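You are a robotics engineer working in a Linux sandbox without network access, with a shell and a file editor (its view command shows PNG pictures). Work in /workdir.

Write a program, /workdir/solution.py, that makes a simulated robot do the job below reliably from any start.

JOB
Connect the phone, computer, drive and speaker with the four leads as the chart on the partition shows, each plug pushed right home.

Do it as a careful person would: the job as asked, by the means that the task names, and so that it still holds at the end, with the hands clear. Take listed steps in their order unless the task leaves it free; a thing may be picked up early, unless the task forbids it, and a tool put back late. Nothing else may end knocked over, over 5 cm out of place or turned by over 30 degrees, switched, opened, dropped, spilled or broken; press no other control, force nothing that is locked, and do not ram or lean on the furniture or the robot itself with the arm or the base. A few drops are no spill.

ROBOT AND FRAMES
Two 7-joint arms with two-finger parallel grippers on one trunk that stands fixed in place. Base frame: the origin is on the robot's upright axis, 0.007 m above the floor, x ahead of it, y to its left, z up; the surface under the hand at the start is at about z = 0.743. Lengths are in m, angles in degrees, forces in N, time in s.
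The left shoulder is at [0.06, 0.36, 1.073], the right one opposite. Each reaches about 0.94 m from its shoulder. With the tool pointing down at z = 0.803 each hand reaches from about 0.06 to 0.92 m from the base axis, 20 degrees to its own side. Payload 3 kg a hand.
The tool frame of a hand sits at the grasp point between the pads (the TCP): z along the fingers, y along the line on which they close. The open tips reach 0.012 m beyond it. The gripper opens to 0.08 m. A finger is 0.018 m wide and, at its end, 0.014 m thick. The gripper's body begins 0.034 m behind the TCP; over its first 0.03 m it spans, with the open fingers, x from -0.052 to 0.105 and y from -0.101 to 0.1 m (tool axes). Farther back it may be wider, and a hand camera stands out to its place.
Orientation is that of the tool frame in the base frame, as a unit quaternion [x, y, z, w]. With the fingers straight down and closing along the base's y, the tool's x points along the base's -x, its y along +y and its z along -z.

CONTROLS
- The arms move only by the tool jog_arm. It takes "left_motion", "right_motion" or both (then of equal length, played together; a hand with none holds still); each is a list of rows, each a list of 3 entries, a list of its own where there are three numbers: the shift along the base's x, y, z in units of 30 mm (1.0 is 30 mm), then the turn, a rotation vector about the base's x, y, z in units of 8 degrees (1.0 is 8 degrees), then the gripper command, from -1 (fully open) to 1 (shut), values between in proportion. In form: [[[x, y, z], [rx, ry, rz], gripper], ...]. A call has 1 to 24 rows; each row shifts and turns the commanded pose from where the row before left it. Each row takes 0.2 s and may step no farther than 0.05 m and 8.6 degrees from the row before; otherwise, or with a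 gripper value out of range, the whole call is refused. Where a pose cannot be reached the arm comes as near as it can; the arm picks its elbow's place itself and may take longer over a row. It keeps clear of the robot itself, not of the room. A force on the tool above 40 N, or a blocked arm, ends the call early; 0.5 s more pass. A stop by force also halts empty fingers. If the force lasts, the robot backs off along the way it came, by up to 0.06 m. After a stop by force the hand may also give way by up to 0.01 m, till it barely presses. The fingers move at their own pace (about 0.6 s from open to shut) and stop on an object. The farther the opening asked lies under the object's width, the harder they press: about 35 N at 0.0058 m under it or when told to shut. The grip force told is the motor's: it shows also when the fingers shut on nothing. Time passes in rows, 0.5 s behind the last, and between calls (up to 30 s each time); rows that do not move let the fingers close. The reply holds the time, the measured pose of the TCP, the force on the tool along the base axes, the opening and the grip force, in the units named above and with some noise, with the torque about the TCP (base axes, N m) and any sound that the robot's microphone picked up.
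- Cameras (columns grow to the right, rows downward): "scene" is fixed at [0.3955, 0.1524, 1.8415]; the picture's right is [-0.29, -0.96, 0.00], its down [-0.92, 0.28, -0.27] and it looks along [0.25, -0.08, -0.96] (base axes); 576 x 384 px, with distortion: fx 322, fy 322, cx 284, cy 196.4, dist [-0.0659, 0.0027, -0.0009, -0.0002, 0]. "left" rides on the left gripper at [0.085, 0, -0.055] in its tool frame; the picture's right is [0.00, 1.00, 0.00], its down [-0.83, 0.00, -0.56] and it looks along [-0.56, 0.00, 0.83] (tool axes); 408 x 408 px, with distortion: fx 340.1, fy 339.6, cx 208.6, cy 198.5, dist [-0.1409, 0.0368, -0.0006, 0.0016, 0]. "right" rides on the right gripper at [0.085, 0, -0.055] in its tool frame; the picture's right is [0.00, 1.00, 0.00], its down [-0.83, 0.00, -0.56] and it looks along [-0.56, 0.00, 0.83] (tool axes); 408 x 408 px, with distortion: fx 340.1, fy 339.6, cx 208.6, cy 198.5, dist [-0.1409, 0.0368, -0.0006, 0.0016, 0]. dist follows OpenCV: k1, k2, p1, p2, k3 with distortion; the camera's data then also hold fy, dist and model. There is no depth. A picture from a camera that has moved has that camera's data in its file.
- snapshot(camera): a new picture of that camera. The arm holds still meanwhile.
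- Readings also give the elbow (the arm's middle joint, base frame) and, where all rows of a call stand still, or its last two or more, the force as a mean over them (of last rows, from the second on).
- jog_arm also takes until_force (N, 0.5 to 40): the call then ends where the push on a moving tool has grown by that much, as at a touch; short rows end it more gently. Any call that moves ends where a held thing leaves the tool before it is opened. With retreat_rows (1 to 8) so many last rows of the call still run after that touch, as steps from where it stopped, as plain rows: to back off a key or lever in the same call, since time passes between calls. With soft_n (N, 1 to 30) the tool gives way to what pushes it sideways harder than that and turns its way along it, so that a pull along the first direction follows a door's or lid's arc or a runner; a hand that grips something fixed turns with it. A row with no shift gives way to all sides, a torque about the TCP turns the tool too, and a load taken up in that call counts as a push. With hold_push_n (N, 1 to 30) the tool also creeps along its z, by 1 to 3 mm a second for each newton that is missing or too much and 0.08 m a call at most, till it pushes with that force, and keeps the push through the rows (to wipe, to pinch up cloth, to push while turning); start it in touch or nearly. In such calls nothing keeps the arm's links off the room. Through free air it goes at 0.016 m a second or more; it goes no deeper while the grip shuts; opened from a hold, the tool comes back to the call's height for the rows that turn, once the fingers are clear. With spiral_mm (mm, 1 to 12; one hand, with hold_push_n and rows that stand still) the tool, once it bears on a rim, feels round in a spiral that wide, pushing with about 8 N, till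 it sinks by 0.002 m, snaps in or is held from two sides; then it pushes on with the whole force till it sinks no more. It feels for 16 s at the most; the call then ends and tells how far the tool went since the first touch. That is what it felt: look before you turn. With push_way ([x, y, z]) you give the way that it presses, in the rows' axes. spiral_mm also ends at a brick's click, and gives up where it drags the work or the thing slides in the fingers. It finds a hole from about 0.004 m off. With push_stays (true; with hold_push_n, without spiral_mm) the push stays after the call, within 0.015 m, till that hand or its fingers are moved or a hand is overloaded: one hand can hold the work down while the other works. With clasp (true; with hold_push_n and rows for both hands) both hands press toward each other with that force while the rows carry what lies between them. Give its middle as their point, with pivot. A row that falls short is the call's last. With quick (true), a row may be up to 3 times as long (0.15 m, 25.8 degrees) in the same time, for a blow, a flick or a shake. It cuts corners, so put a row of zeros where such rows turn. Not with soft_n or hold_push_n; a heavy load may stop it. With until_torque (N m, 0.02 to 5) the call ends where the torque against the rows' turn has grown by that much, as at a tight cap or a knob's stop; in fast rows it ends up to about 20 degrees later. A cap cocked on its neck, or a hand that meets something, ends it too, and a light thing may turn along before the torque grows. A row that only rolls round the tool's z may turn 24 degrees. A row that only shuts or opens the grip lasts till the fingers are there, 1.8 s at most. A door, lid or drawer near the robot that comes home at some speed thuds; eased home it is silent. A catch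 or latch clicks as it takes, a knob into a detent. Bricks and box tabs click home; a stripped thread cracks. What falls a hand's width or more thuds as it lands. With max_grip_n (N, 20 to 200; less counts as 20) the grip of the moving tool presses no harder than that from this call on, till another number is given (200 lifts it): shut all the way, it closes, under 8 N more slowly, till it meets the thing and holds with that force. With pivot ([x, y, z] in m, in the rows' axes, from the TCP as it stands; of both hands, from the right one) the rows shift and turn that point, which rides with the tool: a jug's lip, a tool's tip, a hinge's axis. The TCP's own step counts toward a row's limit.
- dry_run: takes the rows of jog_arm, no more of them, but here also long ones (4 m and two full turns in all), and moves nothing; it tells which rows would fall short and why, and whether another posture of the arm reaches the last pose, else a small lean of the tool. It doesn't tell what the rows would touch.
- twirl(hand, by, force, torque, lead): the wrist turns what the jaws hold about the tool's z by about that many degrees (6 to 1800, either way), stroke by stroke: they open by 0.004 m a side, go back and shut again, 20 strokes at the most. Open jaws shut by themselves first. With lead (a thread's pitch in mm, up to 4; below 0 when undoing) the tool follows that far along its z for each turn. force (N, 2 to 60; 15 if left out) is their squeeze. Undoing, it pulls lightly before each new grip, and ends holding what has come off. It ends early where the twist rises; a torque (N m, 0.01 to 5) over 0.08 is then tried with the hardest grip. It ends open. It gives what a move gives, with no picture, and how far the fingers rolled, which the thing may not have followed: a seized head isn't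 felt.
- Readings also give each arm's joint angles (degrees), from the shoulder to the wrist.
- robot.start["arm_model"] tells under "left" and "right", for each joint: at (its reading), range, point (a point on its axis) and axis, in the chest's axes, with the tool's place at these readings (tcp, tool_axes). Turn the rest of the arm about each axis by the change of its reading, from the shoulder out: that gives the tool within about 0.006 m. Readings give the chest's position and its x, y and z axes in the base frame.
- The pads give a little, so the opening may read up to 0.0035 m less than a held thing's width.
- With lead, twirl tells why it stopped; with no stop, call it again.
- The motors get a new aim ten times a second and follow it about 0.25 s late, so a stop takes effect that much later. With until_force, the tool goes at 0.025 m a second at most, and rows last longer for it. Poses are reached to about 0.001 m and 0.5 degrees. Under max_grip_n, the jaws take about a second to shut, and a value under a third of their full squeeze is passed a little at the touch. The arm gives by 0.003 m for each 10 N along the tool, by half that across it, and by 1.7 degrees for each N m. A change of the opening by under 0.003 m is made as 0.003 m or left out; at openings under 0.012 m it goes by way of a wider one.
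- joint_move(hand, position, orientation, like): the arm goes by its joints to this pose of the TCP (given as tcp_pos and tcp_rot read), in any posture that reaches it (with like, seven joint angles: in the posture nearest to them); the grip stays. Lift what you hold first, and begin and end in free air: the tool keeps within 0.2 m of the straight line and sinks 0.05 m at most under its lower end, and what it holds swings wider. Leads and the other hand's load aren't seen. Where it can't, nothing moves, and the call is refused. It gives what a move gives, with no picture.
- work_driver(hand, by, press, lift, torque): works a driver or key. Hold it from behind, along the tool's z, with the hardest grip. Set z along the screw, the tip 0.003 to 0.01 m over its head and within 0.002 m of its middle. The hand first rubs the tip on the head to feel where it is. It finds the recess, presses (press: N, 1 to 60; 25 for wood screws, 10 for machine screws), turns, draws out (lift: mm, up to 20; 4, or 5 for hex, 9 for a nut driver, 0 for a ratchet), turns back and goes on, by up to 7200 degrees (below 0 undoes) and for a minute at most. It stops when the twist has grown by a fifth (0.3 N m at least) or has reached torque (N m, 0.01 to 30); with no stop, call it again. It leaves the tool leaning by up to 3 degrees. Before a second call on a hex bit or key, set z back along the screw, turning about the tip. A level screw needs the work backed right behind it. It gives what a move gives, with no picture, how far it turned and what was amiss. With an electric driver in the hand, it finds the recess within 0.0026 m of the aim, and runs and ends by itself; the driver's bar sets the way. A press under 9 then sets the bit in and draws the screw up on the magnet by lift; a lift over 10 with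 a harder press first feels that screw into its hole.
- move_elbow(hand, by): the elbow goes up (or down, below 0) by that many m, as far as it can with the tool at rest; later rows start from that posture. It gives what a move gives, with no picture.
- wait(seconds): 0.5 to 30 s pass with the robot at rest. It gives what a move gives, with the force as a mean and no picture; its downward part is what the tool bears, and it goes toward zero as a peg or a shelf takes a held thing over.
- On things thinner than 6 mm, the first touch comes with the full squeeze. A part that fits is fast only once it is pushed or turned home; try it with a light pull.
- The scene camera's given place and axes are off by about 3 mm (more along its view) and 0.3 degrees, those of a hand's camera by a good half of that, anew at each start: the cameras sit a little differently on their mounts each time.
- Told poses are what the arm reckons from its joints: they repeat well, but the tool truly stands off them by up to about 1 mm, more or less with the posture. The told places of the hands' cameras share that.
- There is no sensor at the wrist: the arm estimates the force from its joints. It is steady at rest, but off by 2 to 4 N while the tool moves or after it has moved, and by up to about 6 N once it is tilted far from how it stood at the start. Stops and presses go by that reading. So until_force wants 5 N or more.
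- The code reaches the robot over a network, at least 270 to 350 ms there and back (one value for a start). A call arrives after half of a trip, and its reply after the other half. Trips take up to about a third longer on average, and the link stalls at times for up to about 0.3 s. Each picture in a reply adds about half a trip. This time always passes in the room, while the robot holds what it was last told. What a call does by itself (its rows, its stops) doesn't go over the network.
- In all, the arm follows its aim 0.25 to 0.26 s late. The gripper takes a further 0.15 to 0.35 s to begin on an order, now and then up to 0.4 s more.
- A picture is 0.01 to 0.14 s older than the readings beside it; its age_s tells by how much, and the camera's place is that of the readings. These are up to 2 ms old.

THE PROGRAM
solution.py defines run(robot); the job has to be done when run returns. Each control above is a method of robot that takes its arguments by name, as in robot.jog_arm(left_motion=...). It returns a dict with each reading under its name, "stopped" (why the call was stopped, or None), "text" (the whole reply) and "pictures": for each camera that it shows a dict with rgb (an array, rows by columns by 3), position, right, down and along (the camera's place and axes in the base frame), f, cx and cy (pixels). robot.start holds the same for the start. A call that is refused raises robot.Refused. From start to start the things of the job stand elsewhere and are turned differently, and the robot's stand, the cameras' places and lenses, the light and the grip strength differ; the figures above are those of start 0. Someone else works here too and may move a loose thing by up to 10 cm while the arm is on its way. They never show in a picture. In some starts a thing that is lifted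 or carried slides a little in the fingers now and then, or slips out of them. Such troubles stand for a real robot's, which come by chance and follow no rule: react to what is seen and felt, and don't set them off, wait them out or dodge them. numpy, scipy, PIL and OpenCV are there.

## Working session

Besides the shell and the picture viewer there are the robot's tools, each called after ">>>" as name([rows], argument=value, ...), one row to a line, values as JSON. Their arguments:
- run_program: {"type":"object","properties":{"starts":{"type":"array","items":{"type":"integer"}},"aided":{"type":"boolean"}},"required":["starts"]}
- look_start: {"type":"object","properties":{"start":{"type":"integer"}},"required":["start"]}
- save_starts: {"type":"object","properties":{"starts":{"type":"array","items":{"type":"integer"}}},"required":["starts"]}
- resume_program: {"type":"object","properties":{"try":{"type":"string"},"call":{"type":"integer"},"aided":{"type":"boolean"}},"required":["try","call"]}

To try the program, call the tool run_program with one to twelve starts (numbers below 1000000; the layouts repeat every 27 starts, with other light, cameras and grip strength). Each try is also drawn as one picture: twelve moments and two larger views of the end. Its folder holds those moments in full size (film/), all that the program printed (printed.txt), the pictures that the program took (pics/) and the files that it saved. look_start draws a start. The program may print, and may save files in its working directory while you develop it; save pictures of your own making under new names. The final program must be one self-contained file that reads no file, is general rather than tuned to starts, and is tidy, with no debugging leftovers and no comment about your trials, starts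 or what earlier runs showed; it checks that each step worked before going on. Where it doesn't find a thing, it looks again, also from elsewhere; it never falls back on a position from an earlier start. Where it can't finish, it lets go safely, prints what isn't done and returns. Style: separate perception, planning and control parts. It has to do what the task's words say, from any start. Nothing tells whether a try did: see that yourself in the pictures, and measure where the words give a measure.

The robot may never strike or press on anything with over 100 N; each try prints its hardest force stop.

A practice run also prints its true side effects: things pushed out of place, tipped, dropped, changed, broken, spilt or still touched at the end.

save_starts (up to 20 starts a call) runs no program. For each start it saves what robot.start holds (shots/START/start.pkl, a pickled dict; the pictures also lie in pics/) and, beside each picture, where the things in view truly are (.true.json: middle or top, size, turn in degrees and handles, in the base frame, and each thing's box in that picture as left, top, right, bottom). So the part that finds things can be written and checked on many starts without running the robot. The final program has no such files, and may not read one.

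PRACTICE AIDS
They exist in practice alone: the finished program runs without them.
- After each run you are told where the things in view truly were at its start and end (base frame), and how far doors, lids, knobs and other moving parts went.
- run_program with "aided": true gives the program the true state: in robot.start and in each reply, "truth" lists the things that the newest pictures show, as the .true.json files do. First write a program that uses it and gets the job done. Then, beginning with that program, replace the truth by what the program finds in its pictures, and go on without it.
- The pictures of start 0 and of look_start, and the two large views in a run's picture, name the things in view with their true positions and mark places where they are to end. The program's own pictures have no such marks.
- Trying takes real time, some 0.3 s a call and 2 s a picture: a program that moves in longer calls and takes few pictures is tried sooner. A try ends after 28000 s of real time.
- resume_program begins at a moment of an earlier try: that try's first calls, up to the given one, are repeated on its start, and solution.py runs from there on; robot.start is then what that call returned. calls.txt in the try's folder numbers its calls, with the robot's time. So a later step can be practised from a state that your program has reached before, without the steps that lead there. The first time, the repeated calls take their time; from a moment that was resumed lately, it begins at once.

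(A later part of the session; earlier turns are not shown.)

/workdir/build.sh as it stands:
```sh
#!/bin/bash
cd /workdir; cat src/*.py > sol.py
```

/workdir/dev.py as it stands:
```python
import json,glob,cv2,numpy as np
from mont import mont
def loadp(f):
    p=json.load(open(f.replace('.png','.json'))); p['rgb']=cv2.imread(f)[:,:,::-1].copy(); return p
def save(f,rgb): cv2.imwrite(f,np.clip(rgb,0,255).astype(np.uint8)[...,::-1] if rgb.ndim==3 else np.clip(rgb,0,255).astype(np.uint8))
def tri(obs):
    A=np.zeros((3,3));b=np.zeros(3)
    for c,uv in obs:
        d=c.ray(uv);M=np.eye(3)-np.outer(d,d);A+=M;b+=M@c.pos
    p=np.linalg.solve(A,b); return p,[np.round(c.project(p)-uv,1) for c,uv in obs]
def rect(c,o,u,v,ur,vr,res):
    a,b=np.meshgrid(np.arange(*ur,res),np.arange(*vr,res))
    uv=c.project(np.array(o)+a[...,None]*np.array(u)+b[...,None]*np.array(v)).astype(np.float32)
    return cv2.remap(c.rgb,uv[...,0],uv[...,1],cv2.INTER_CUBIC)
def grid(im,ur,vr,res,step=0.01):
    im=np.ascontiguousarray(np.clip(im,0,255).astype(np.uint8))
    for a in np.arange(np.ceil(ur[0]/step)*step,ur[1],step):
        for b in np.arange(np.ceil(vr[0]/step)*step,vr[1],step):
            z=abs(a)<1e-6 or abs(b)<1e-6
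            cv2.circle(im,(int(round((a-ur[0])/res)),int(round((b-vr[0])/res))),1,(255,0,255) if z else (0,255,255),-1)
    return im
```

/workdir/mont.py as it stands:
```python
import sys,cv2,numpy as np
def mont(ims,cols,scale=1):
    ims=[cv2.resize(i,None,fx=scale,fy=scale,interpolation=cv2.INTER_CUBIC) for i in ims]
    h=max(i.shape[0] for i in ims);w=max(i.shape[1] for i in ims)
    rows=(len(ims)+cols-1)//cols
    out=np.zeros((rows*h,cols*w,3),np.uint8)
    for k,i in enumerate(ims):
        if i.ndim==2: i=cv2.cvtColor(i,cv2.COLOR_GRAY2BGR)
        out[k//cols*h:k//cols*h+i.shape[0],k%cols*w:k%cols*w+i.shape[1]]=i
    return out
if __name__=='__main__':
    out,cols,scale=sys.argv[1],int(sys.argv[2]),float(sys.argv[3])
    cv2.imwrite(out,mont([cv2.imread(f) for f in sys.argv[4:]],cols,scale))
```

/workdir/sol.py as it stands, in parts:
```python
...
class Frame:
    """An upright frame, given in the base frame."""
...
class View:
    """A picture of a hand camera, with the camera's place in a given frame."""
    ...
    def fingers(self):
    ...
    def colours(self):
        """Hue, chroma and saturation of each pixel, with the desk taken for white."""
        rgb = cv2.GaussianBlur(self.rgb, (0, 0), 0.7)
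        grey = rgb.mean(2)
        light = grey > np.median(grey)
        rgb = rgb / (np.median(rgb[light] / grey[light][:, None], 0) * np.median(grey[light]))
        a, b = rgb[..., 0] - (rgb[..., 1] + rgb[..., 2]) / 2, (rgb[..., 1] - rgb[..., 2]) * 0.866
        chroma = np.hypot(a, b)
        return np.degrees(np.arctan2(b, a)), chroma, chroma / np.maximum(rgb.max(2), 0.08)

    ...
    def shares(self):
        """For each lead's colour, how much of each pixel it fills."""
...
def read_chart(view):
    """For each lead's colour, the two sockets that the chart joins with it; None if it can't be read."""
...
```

>>> run_program(starts=[0,1,8,9], aided=true)

```text
start 0: the program ran to its end; ended at 24 s after 13 calls; force stops 0; side effects: none; picture: runs/010_start0/film.png
truly, at the start (base frame, m): yellow lead middle [0.59, 0.187, 0.748]; yellow plug middle [0.522, 0.367, 0.749], turned 19.0 degrees; yellow plug middle [0.648, 0.004, 0.749], turned -167.0 degrees; green lead middle [0.513, 0.021, 0.746]; green plug middle [0.524, 0.213, 0.748], turned -6.0 degrees; green plug middle [0.465, -0.163, 0.748], turned 159.0 degrees; blue lead middle [0.606, 0.128, 0.748]; blue plug middle [0.64, 0.31, 0.749], turned 19.0 degrees; blue plug middle [0.572, -0.059, 0.749], turned 178.0 degrees; red lead middle [0.614, 0.031, 0.746]; red plug middle [0.622, 0.221, 0.748], turned -1.0 degrees; red plug middle [0.608, -0.159, 0.748], turned -179.0 degrees; ink cartridge middle [0.587, -0.222, 0.774], turned -87.0 degrees; ink cartridge middle [0.586, -0.256, 0.774], turned 93.0 degrees; ink cartridge middle [0.59, -0.29, 0.774], turned -87.0 degrees; ink cartridge middle [0.589, -0.324, 0.774], turned 93.0 degrees
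truly, at the end (base frame, m): yellow lead middle [0.59, 0.187, 0.748]; yellow plug middle [0.522, 0.367, 0.749], turned 19.0 degrees; yellow plug middle [0.648, 0.004, 0.749], turned -167.0 degrees; green lead middle [0.513, 0.021, 0.746]; green plug middle [0.524, 0.213, 0.748], turned -6.0 degrees; green plug middle [0.465, -0.163, 0.748], turned 159.0 degrees; blue lead middle [0.606, 0.128, 0.748]; blue plug middle [0.64, 0.31, 0.749], turned 19.0 degrees; blue plug middle [0.572, -0.059, 0.749], turned 178.0 degrees; red lead middle [0.614, 0.031, 0.746]; red plug middle [0.622, 0.221, 0.748], turned -1.0 degrees; red plug middle [0.608, -0.159, 0.748], turned -179.0 degrees; ink cartridge middle [0.589, -0.324, 0.774], turned 93.0 degrees; ink cartridge middle [0.59, -0.29, 0.774], turned -87.0 degrees; ink cartridge middle [0.586, -0.256, 0.774], turned 93.0 degrees; ink cartridge middle [0.587, -0.222, 0.774], turned -87.0 degrees
row left 3.7 [-0.069  0.291  0.163  0.219 -0.067  7.566] [2.5, 12.3, 3.8, 132.7, -4.0, 27.7, 12.3] [-0.466  0.357  0.623] None
row right 3.7 [-0.069 -0.039  0.162 -0.114  0.063  7.919] [23.6, 26.8, 7.8, 109.8, -11.9, 37.3, 37.0] [-0.447 -0.257  0.577] None
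Frame(origin=(np.float64(0.6885886336640076), np.float64(0.012443923686071907), np.float64(0.7411708289969219)), yaw=np.float64(2.531852954736329)) Frame(origin=(np.float64(0.6883440856895403), np.float64(0.01187907024842571), np.float64(0.7426798114744683)), yaw=np.float64(2.692027381660798))
low left 7.1 [ -0.217   0.28    0.368  -0.148  -0.028 -14.251] [3.8, -17.7, 5.3, 129.5, 4.5, 82.2, 10.1] [-0.629  0.372  0.656] None
low right 7.1 [ -0.217  -0.08    0.369   0.338  -0.187 -14.724] [18.7, -1.6, 12.6, 112.4, 7.1, 82.4, 26.5] [-0.581 -0.305  0.648] None
high left 11.2 [ -0.225   0.091   0.539   0.229  -0.06  -20.283] [12.0, -0.6, 16.4, 86.2, 11.4, 111.5, 33.9] [-0.544  0.335  0.647] None
high right 16.0 [ -0.227   0.091   0.539   0.117  -0.1   -19.474] [29.7, 28.4, 24.1, 47.9, 3.9, 118.7, 51.1] [-0.467 -0.214  0.572] None
chart right 20.1 [-0.043 -0.148  0.327 17.889  0.01  37.829] [9.4, 3.4, 11.0, 130.2, -1.9, 8.7, 1.3] [-0.548 -0.315  0.641] None
{'red': ['computer USB', 'drive USB'], 'yellow': ['network B', 'phone LAN'], 'green': ['computer OUT', 'speaker IN'], 'blue': ['phone PC', 'computer LAN']}
[3.1, -48.3, -0.9, 152.6, -0.5, 75.4, 0.2]

start 1: the program ran to its end; ended at 22 s after 13 calls; force stops 0; side effects: none; picture: runs/010_start1/film.png
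truly, at the start (base frame, m): yellow lead middle [0.517, 0.052, 0.746]; yellow plug middle [0.464, 0.218, 0.748], turned 0.0 degrees; yellow plug middle [0.484, -0.121, 0.748], turned 146.0 degrees; green lead middle [0.525, 0.091, 0.744]; green plug middle [0.529, 0.277, 0.747], turned 9.0 degrees; green plug middle [0.437, -0.068, 0.747], turned 136.0 degrees; blue lead middle [0.665, 0.183, 0.745]; blue plug middle [0.656, 0.376, 0.748], turned 1.0 degrees; blue plug middle [0.673, -0.009, 0.748], turned 178.0 degrees; red lead middle [0.625, 0.02, 0.744]; red plug middle [0.621, 0.192, 0.747], turned 37.0 degrees; red plug middle [0.546, -0.15, 0.747], turned 152.0 degrees; ink cartridge middle [0.56, -0.246, 0.773], turned -93.0 degrees; ink cartridge middle [0.556, -0.28, 0.773], turned 87.0 degrees; ink cartridge middle [0.556, -0.315, 0.773], turned -93.0 degrees; cartridge holder middle [0.556, -0.297, 0.75], turned -93.0 degrees
truly, at the end (base frame, m): yellow lead middle [0.517, 0.052, 0.746]; yellow plug middle [0.464, 0.218, 0.748], turned 0.0 degrees; yellow plug middle [0.484, -0.121, 0.748], turned 146.0 degrees; green lead middle [0.525, 0.091, 0.744]; green plug middle [0.529, 0.277, 0.747], turned 9.0 degrees; green plug middle [0.437, -0.068, 0.747], turned 136.0 degrees; blue lead middle [0.665, 0.183, 0.745]; blue plug middle [0.656, 0.376, 0.748], turned 1.0 degrees; blue plug middle [0.673, -0.009, 0.748], turned 178.0 degrees; red lead middle [0.625, 0.02, 0.744]; red plug middle [0.621, 0.192, 0.747], turned 37.0 degrees; red plug middle [0.546, -0.15, 0.747], turned 152.0 degrees; ink cartridge middle [0.552, -0.349, 0.773], turned 87.0 degrees; ink cartridge middle [0.556, -0.315, 0.773], turned -93.0 degrees; ink cartridge middle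 [0.556, -0.28, 0.773], turned 87.0 degrees; ink cartridge middle [0.56, -0.246, 0.773], turned -93.0 degrees
row left 3.4 [-0.07   0.289  0.162  0.007  0.101  7.686] [4.4, 16.8, 4.8, 126.0, -4.4, 29.6, 9.3] [-0.479  0.339  0.611] None
row right 3.4 [-0.07  -0.04   0.162 -0.106  0.125  8.257] [24.4, 23.6, 4.5, 114.6, -10.4, 35.2, 39.9] [-0.432 -0.27   0.589] None
Frame(origin=(np.float64(0.6879774071415755), np.float64(-0.025515108414102913), np.float64(0.7407580385163055)), yaw=np.float64(-3.2174851554858797)) Frame(origin=(np.float64(0.6864741692026511), np.float64(-0.02527478909900903), np.float64(0.742183297323712)), yaw=np.float64(-3.3158320240097834))
low left 7.2 [ -0.216   0.28    0.369   0.09   -0.063 -14.476] [4.3, -12.0, 6.6, 123.7, 3.3, 82.6, 6.4] [-0.633  0.339  0.657] None
low right 7.2 [ -0.216  -0.079   0.368   0.219  -0.184 -15.283] [20.9, -4.4, 9.1, 115.9, 8.9, 81.6, 30.6] [-0.559 -0.336  0.652] None
high left 11.4 [ -0.226   0.091   0.54   -0.376  -0.191 -20.163] [13.5, 3.0, 17.5, 81.8, 9.2, 113.1, 29.8] [-0.559  0.307  0.643] None
high right 15.1 [ -0.228   0.089   0.541   0.037   0.129 -19.701] [28.8, 24.3, 19.9, 53.9, 8.0, 115.4, 53.9] [-0.451 -0.24   0.587] None
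chart right 18.3 [-0.036 -0.163  0.327 20.196 -0.04  37.634] [12.9, -0.6, 3.9, 135.3, 0.7, 7.7, -0.8] [-0.533 -0.343  0.648] None
{'red': ['computer USB', 'drive USB'], 'yellow': ['network B', 'phone LAN'], 'green': ['computer OUT', 'speaker IN'], 'blue': ['phone PC', 'computer LAN']}
[3.0, -49.2, -4.8, 152.9, -4.1, 75.8, 4.6]

start 8: the program ran to its end; ended at 23 s after 13 calls; force stops 0; side effects: none; picture: runs/010_start8/film.png
truly, at the start (base frame, m): yellow lead middle [0.649, 0.097, 0.749]; yellow plug middle [0.675, 0.285, 0.753], turned -16.0 degrees; yellow plug middle [0.632, -0.094, 0.755], turned -178.0 degrees; green lead middle [0.465, -0.038, 0.749]; green plug middle [0.515, 0.143, 0.752], turned -24.0 degrees; green plug middle [0.503, -0.215, 0.752], turned -141.0 degrees; blue lead middle [0.529, 0.163, 0.749]; blue plug middle [0.543, 0.351, 0.753], turned 8.0 degrees; blue plug middle [0.544, -0.006, 0.753], turned -129.0 degrees; red lead middle [0.614, -0.003, 0.75]; red plug middle [0.597, 0.185, 0.751], turned 5.0 degrees; red plug middle [0.651, -0.182, 0.753], turned -171.0 degrees; ink cartridge middle [0.547, -0.284, 0.778], turned -94.0 degrees; ink cartridge middle [0.541, -0.319, 0.778], turned 86.0 degrees; ink cartridge middle [0.542, -0.354, 0.778], turned -94.0 degrees; ink cartridge middle [0.537, -0.389, 0.778], turned 86.0 degrees
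truly, at the end (base frame, m): yellow lead middle [0.649, 0.097, 0.749]; yellow plug middle [0.675, 0.285, 0.753], turned -16.0 degrees; yellow plug middle [0.632, -0.094, 0.755], turned -178.0 degrees; green lead middle [0.465, -0.038, 0.749]; green plug middle [0.515, 0.143, 0.752], turned -24.0 degrees; green plug middle [0.503, -0.215, 0.752], turned -141.0 degrees; blue lead middle [0.529, 0.163, 0.749]; blue plug middle [0.543, 0.351, 0.753], turned 8.0 degrees; blue plug middle [0.544, -0.006, 0.753], turned -129.0 degrees; red lead middle [0.614, -0.003, 0.75]; red plug middle [0.597, 0.185, 0.751], turned 5.0 degrees; red plug middle [0.651, -0.182, 0.753], turned -171.0 degrees; ink cartridge middle [0.537, -0.389, 0.778], turned 86.0 degrees; ink cartridge middle [0.542, -0.354, 0.778], turned -94.0 degrees; ink cartridge middle [0.541, -0.319, 0.778], turned 86.0 degrees; ink cartridge middle [0.547, -0.284, 0.778], turned -94.0 degrees
row left 3.7 [-0.069  0.29   0.161  0.125 -0.09   7.921] [5.3, 16.1, 7.8, 126.2, -6.5, 30.1, 14.3] [-0.477  0.369  0.608] None
row right 3.7 [-0.07  -0.04   0.162  0.133  0.028  8.031] [16.3, 19.4, 9.8, 120.9, -12.8, 33.6, 39.3] [-0.43  -0.259  0.598] None
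Frame(origin=(np.float64(0.6764190617821337), np.float64(-0.06578538619366807), np.float64(0.7461756007921166)), yaw=np.float64(-3.807761100967845)) Frame(origin=(np.float64(0.6757478372772578), np.float64(-0.06541895317033965), np.float64(0.7470061764336544)), yaw=np.float64(-3.7904547535379085))
low left 7.8 [ -0.217   0.28    0.369   0.079   0.098 -14.723] [5.5, -12.0, 9.9, 122.8, 4.8, 83.5, 10.0] [-0.63   0.37   0.652] None
low right 7.8 [ -0.217  -0.08    0.369  -0.004  -0.151 -14.942] [13.0, -10.0, 13.1, 120.9, 9.5, 82.1, 27.0] [-0.577 -0.309  0.651] None
high left 11.6 [ -0.226   0.09    0.539  -0.054   0.015 -20.169] [15.1, 6.0, 20.8, 77.8, 9.2, 113.6, 34.8] [-0.541  0.333  0.632] None
high right 16.0 [ -0.225   0.09    0.539   0.038   0.155 -19.948] [20.2, 15.9, 24.7, 66.1, 9.0, 112.3, 51.1] [-0.464 -0.239  0.609] None
chart right 19.2 [-0.043 -0.151  0.328 18.471 -0.104 38.245] [9.1, -5.1, 5.8, 139.8, 2.3, 7.2, -1.9] [-0.544 -0.314  0.648] None
None
[-1.3, -48.4, -2.2, 152.6, -1.7, 75.9, 1.7]

start 9: the program ran to its end; ended at 23 s after 13 calls; force stops 0; side effects: none; picture: runs/010_start9/film.png
truly, at the start (base frame, m): yellow lead middle [0.669, 0.155, 0.753]; yellow plug middle [0.697, 0.338, 0.757], turned -24.0 degrees; yellow plug middle [0.571, 0.028, 0.757], turned 102.0 degrees; green lead middle [0.721, -0.072, 0.754]; green plug middle [0.73, 0.119, 0.756], turned -10.0 degrees; green plug middle [0.683, -0.244, 0.756], turned 121.0 degrees; blue lead middle [0.712, 0.165, 0.756]; blue plug middle [0.753, 0.35, 0.757], turned -6.0 degrees; blue plug middle [0.646, -0.013, 0.757], turned 166.0 degrees; red lead middle [0.721, 0.037, 0.755]; red plug middle [0.699, 0.224, 0.756], turned -1.0 degrees; red plug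 middle [0.744, -0.144, 0.755], turned 171.0 degrees; ink cartridge middle [0.633, -0.278, 0.785], turned -94.0 degrees; ink cartridge middle [0.627, -0.315, 0.785], turned 86.0 degrees; ink cartridge middle [0.628, -0.353, 0.785], turned -94.0 degrees; cartridge holder middle [0.628, -0.334, 0.76], turned -94.0 degrees
truly, at the end (base frame, m): yellow lead middle [0.669, 0.155, 0.753]; yellow plug middle [0.697, 0.338, 0.757], turned -24.0 degrees; yellow plug middle [0.571, 0.028, 0.757], turned 102.0 degrees; green lead middle [0.721, -0.072, 0.754]; green plug middle [0.73, 0.119, 0.756], turned -10.0 degrees; green plug middle [0.683, -0.244, 0.756], turned 121.0 degrees; blue lead middle [0.712, 0.165, 0.756]; blue plug middle [0.753, 0.35, 0.757], turned -6.0 degrees; blue plug middle [0.646, -0.013, 0.757], turned 166.0 degrees; red lead middle [0.721, 0.037, 0.755]; red plug middle [0.699, 0.224, 0.756], turned -1.0 degrees; red plug middle [0.744, -0.144, 0.755], turned 171.0 degrees; ink cartridge middle [0.622, -0.39, 0.785], turned 86.0 degrees; ink cartridge middle [0.628, -0.353, 0.785], turned -94.0 degrees; ink cartridge middle [0.627, -0.315, 0.785], turned 86.0 degrees; ink cartridge middle [0.633, -0.278, 0.785], turned -94.0 degrees
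row left 3.4 [-0.07   0.291  0.162 -0.152 -0.242  8.042] [7.3, 28.4, 4.1, 105.9, -4.3, 37.8, 9.3] [-0.515  0.35   0.563] None
row right 3.4 [-0.07  -0.039  0.163  0.206 -0.038  8.034] [19.2, 30.8, 4.3, 101.4, -8.8, 41.1, 33.4] [-0.469 -0.252  0.553] None
Frame(origin=(np.float64(0.7655621006136143), np.float64(-0.06407427534692817), np.float64(0.7488863856902105)), yaw=np.float64(-4.574569391321901)) Frame(origin=(np.float64(0.764011242885224), np.float64(-0.06377692878612803), np.float64(0.7510633802996539)), yaw=np.float64(-4.376022007180525))
low left 6.5 [ -0.216   0.28    0.368   0.195   0.153 -14.725] [7.2, 3.4, 6.3, 104.8, 1.8, 86.3, 9.0] [-0.634  0.354  0.633] None
low right 6.5 [ -0.217  -0.08    0.369   0.012  -0.217 -14.711] [15.0, 4.2, 8.7, 104.1, 6.1, 84.8, 26.9] [-0.585 -0.303  0.631] None
high left 10.1 [ -0.226   0.09    0.54   -0.095   0.243 -20.424] [21.4, 28.9, 14.7, 43.1, 3.8, 126.5, 32.8] [-0.527  0.283  0.56 ] None
high right 14.7 [ -0.233   0.072   0.533   0.176   0.11  -19.004] [28.2, 40.8, 17.7, 24.6, 3.1, 129.0, 49.0] [-0.468 -0.184  0.51 ] None
chart right 19.1 [-0.044 -0.147  0.327 17.124  0.351 37.966] [3.5, 8.0, 9.6, 122.6, -4.8, 11.6, 4.3] [-0.557 -0.319  0.624] None
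{'red': ['computer USB', 'drive USB'], 'yellow': ['network B', 'phone LAN'], 'green': ['computer OUT', 'speaker IN'], 'blue': ['phone PC', 'computer LAN']}
[-4.1, -47.8, -0.7, 152.0, -0.5, 76.1, -0.5]
```

```bash
cd /workdir; ls runs runs/*start9
```

```text
runs:
003_start1
004_start0
005_start0
006_start0
008_start0
009_start0
010_start0
010_start1
010_start8
010_start9

runs/010_start9:
calls.txt
data.pkl
film
film.png
pics
printed.txt
solution.py
```

```bash
cd /workdir; ls runs/010_start9/pics | grep png | tr '\n' ' '; F=""; for s in 1 8 9; do F="$F runs/010_start$s/pics/005_left.png runs/010_start$s/pics/006_right.png runs/010_start$s/pics/008_left.png runs/010_start$s/pics/012_right.png"; done; python3 mont.py tmp/m.png 4 1.2 $F
```

```text
000_left.png 000_right.png 000_scene.png 002_left.png 003_right.png 006_left.png 007_right.png 009_left.png 012_right.png 014_right.png [ WARN:0@0.010] global loadsave.cpp:275 findDecoder imread_('runs/010_start1/pics/005_left.png'): can't open/read file: check file path/integrity
[ WARN:0@0.010] global loadsave.cpp:275 findDecoder imread_('runs/010_start1/pics/006_right.png'): can't open/read file: check file path/integrity
[ WARN:0@0.010] global loadsave.cpp:275 findDecoder imread_('runs/010_start1/pics/008_left.png'): can't open/read file: check file path/integrity
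[ WARN:0@0.018] global loadsave.cpp:275 findDecoder imread_('runs/010_start8/pics/005_left.png'): can't open/read file: check file path/integrity
[ WARN:0@0.018] global loadsave.cpp:275 findDecoder imread_('runs/010_start8/pics/006_right.png'): can't open/read file: check file path/integrity
[ WARN:0@0.018] global loadsave.cpp:275 findDecoder imread_('runs/010_start8/pics/008_left.png'): can't open/read file: check file path/integrity
[ WARN:0@0.023] global loadsave.cpp:275 findDecoder imread_('runs/010_start9/pics/005_left.png'): can't open/read file: check file path/integrity
[ WARN:0@0.023] global loadsave.cpp:275 findDecoder imread_('runs/010_start9/pics/006_right.png'): can't open/read file: check file path/integrity
[ WARN:0@0.023] global loadsave.cpp:275 findDecoder imread_('runs/010_start9/pics/008_left.png'): can't open/read file: check file path/integrity
Traceback (most recent call last):
  File "/workdir/mont.py", line 13, in <module>
    cv2.imwrite(out,mont([cv2.imread(f) for f in sys.argv[4:]],cols,scale))
                    ~~~~^^^^^^^^^^^^^^^^^^^^^^^^^^^^^^^^^^^^^^^^^^^^^^^^^^
  File "/workdir/mont.py", line 3, in mont
    ims=[cv2.resize(i,None,fx=scale,fy=scale,interpolation=cv2.INTER_CUBIC) for i in ims]
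         ~~~~~~~~~~^^^^^^^^^^^^^^^^^^^^^^^^^^^^^^^^^^^^^^^^^^^^^^^^^^^^^^^^
cv2.error: OpenCV(4.12.0) /io/opencv/modules/imgproc/src/resize.cpp:4208: error: (-215:Assertion failed) !ssize.empty() in function 'resize'
```

View /workdir/tmp/m.png

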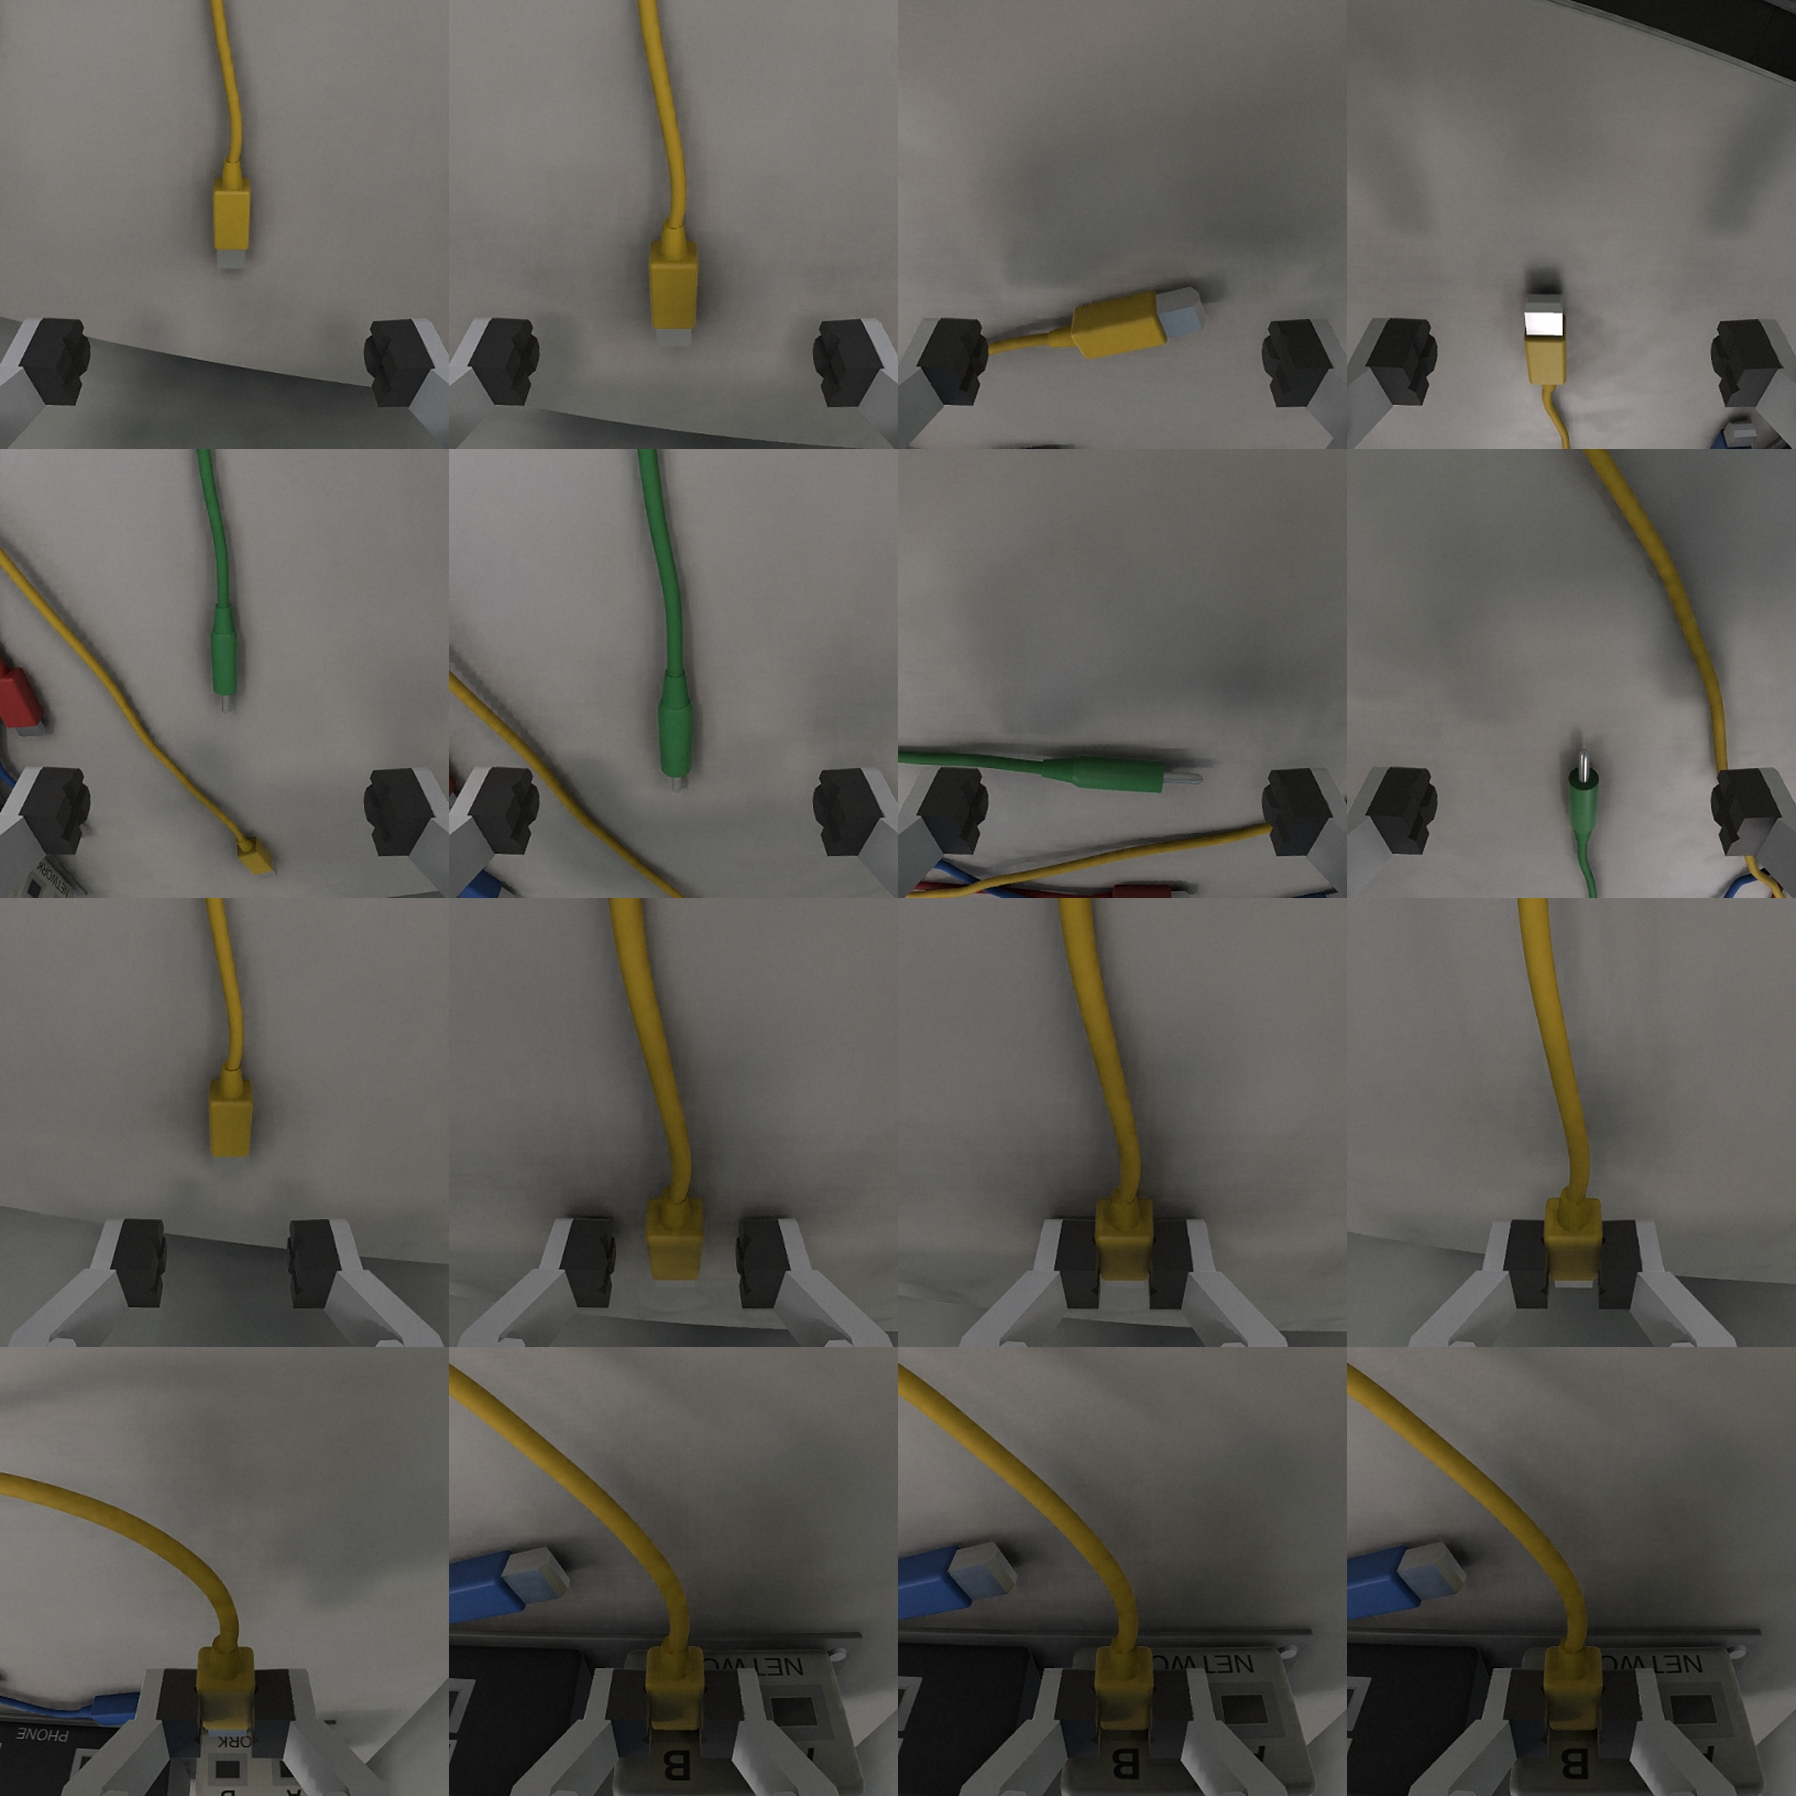

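```bash
cd /workdir; python3 - <<'E'
import pickle
from dev import *
ims=[]
for s in (1,8,9):
    D=pickle.load(open(f'runs/010_start{s}/data.pkl','rb'))['D']
    ims+=[D[k][0]['rgb'] for k in ('lowleft','lowright','highleft','chartright')]
save('tmp/m.png',mont(ims,4,1))
E
```

```text
(no output)
```

View /workdir/tmp/m.png

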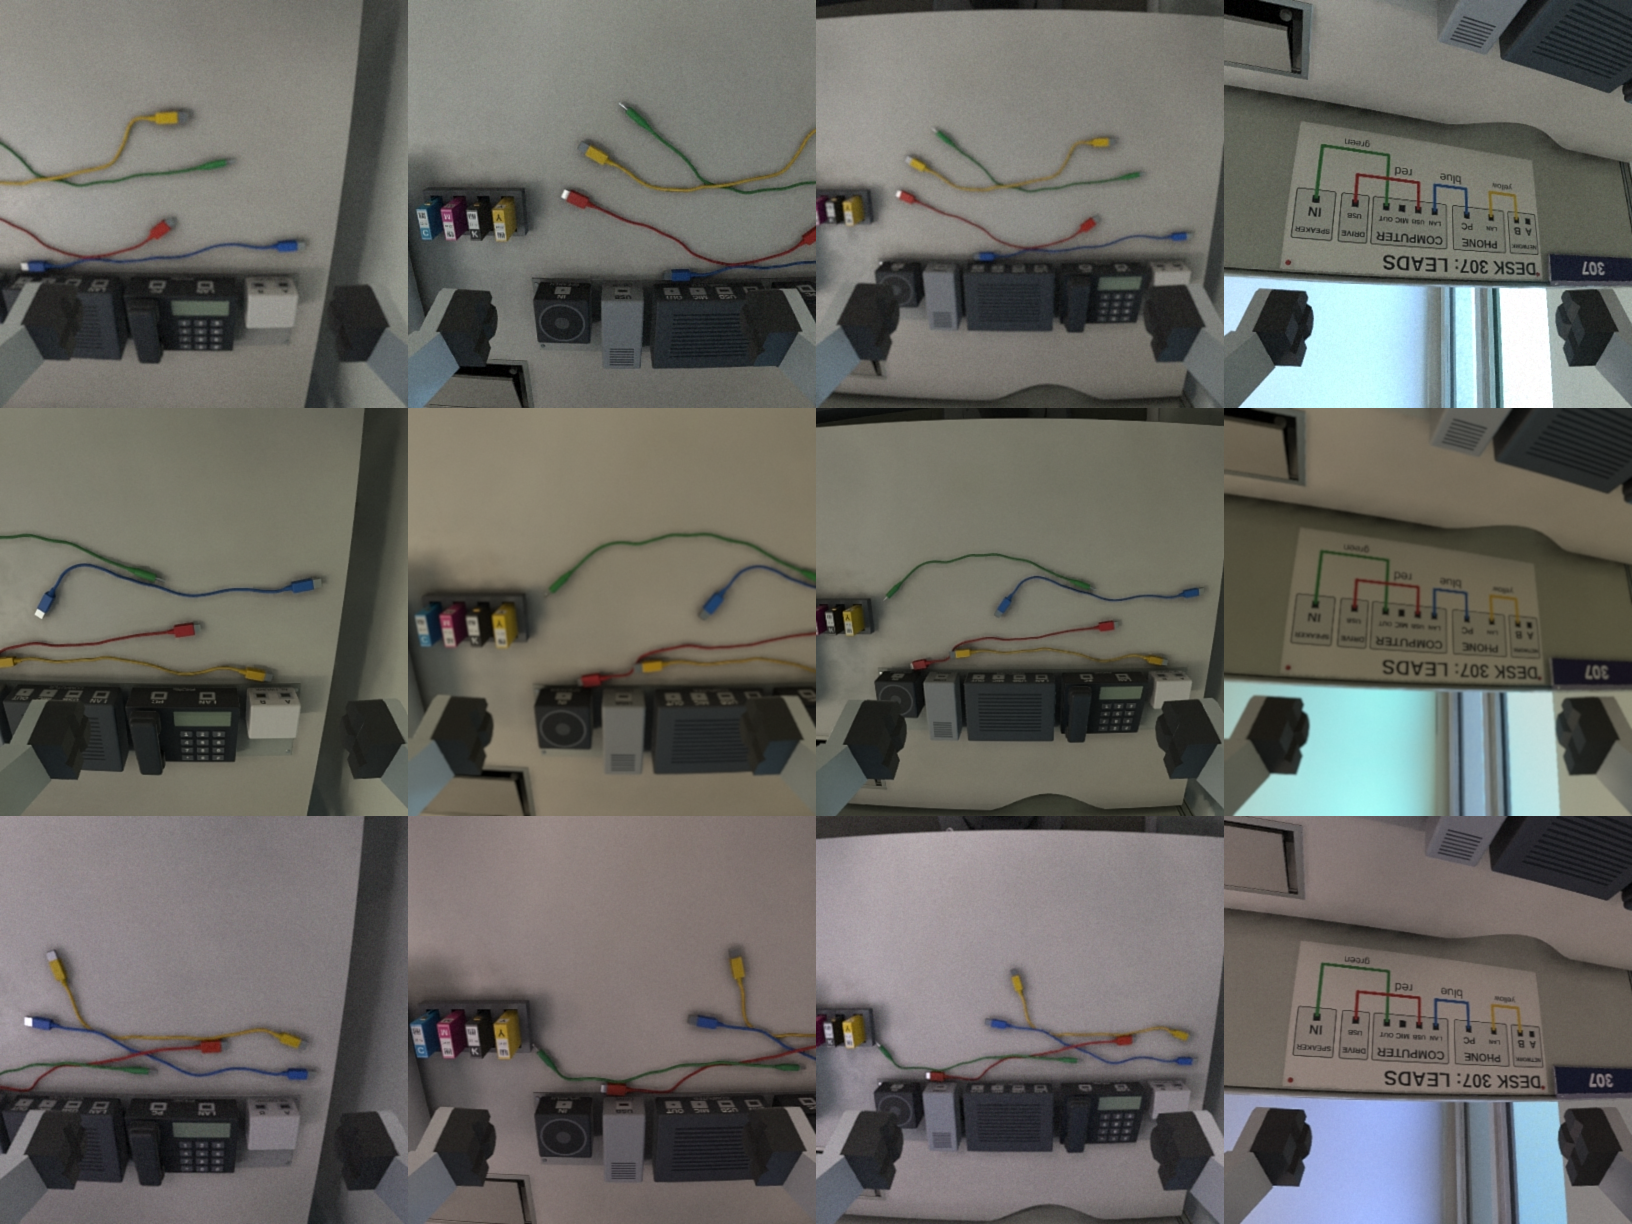

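```bash
cd /workdir && python3 - <<'E'
s=open('src/b_camera.py').read()
s=s.replace("""        grey = rgb.mean(2)
        light = grey > np.median(grey)
        rgb = rgb / (np.median(rgb[light] / grey[light][:, None], 0) * np.median(grey[light]))
""","""        near = rgb[:2 * len(rgb) // 3].reshape(-1, 3)
        rgb = rgb / np.median(near[near.sum(1) >= np.median(near.sum(1))], 0)
""")
open('src/b_camera.py','w').write(s)
E
./build.sh; python3 - <<'E'
import pickle
from sol import *
from dev import save,mont,loadp
ims=[]
col={'red':(255,0,0),'yellow':(255,255,0),'green':(0,255,0),'blue':(60,60,255)}
def sh(v): return np.clip(sum(v.shares[c][...,None]*np.array(col[c]) for c in col)+v.fingers()[...,None]*50,0,255).astype(np.uint8)
for s in (1,8,9):
    d=pickle.load(open(f'runs/010_start{s}/data.pkl','rb'));D=d['D'];F=Frame(*d['frame'])
    V={k:View(D[k][0],F,d['mounts']['left' if 'left' in k else 'right']) for k in D}
    print(read_chart(V['chartright']) is not None)
    ims+=[sh(V[k]) for k in ('lowleft','lowright','rowright')]+[D['rowright'][0]['rgb']]
save('tmp/m.png',mont(ims,4,1))
print([t for t in D['lowright'][1] if 'cart' in t['name'] or 'green' in t['name']])
E
```

```text
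True
True
True
[{'name': 'green lead', 'centre': [0.721, -0.072, 0.754], 'corners': [[0.716, -0.224, 0.755], [0.726, 0.095, 0.757], [0.726, 0.095, 0.757], [0.704, -0.232, 0.756]], 'top_z': 0.757}, {'name': 'green plug', 'centre': [0.73, 0.119, 0.756], 'size': [0.01, 0.01, 0.052], 'yaw': -10.0, 'tilt': 88, 'foot_top_z': [0.75, 0.763]}, {'name': 'green plug', 'centre': [0.683, -0.244, 0.756], 'size': [0.01, 0.01, 0.052], 'yaw': 121.0, 'tilt': 90, 'foot_top_z': [0.75, 0.761]}, {'name': 'ink cartridge', 'centre': [0.633, -0.278, 0.785], 'size': [0.017, 0.051, 0.058], 'yaw': -94.0, 'tilt': 0, 'foot_top_z': [0.756, 0.814]}, {'name': 'ink cartridge', 'centre': [0.627, -0.315, 0.785], 'size': [0.017, 0.051, 0.058], 'yaw': 86.0, 'tilt': 0, 'foot_top_z': [0.756, 0.814]}, {'name': 'ink cartridge', 'centre': [0.628, -0.353, 0.785], 'size': [0.017, 0.051, 0.058], 'yaw': -94.0, 'tilt': 0, 'foot_top_z': [0.756, 0.814]}, {'name': 'cartridge holder', 'centre': [0.628, -0.334, 0.76], 'size': [0.156, 0.073, 0.019], 'yaw': -94.0, 'tilt': 0, 'foot_top_z': [0.75, 0.769]}]
```

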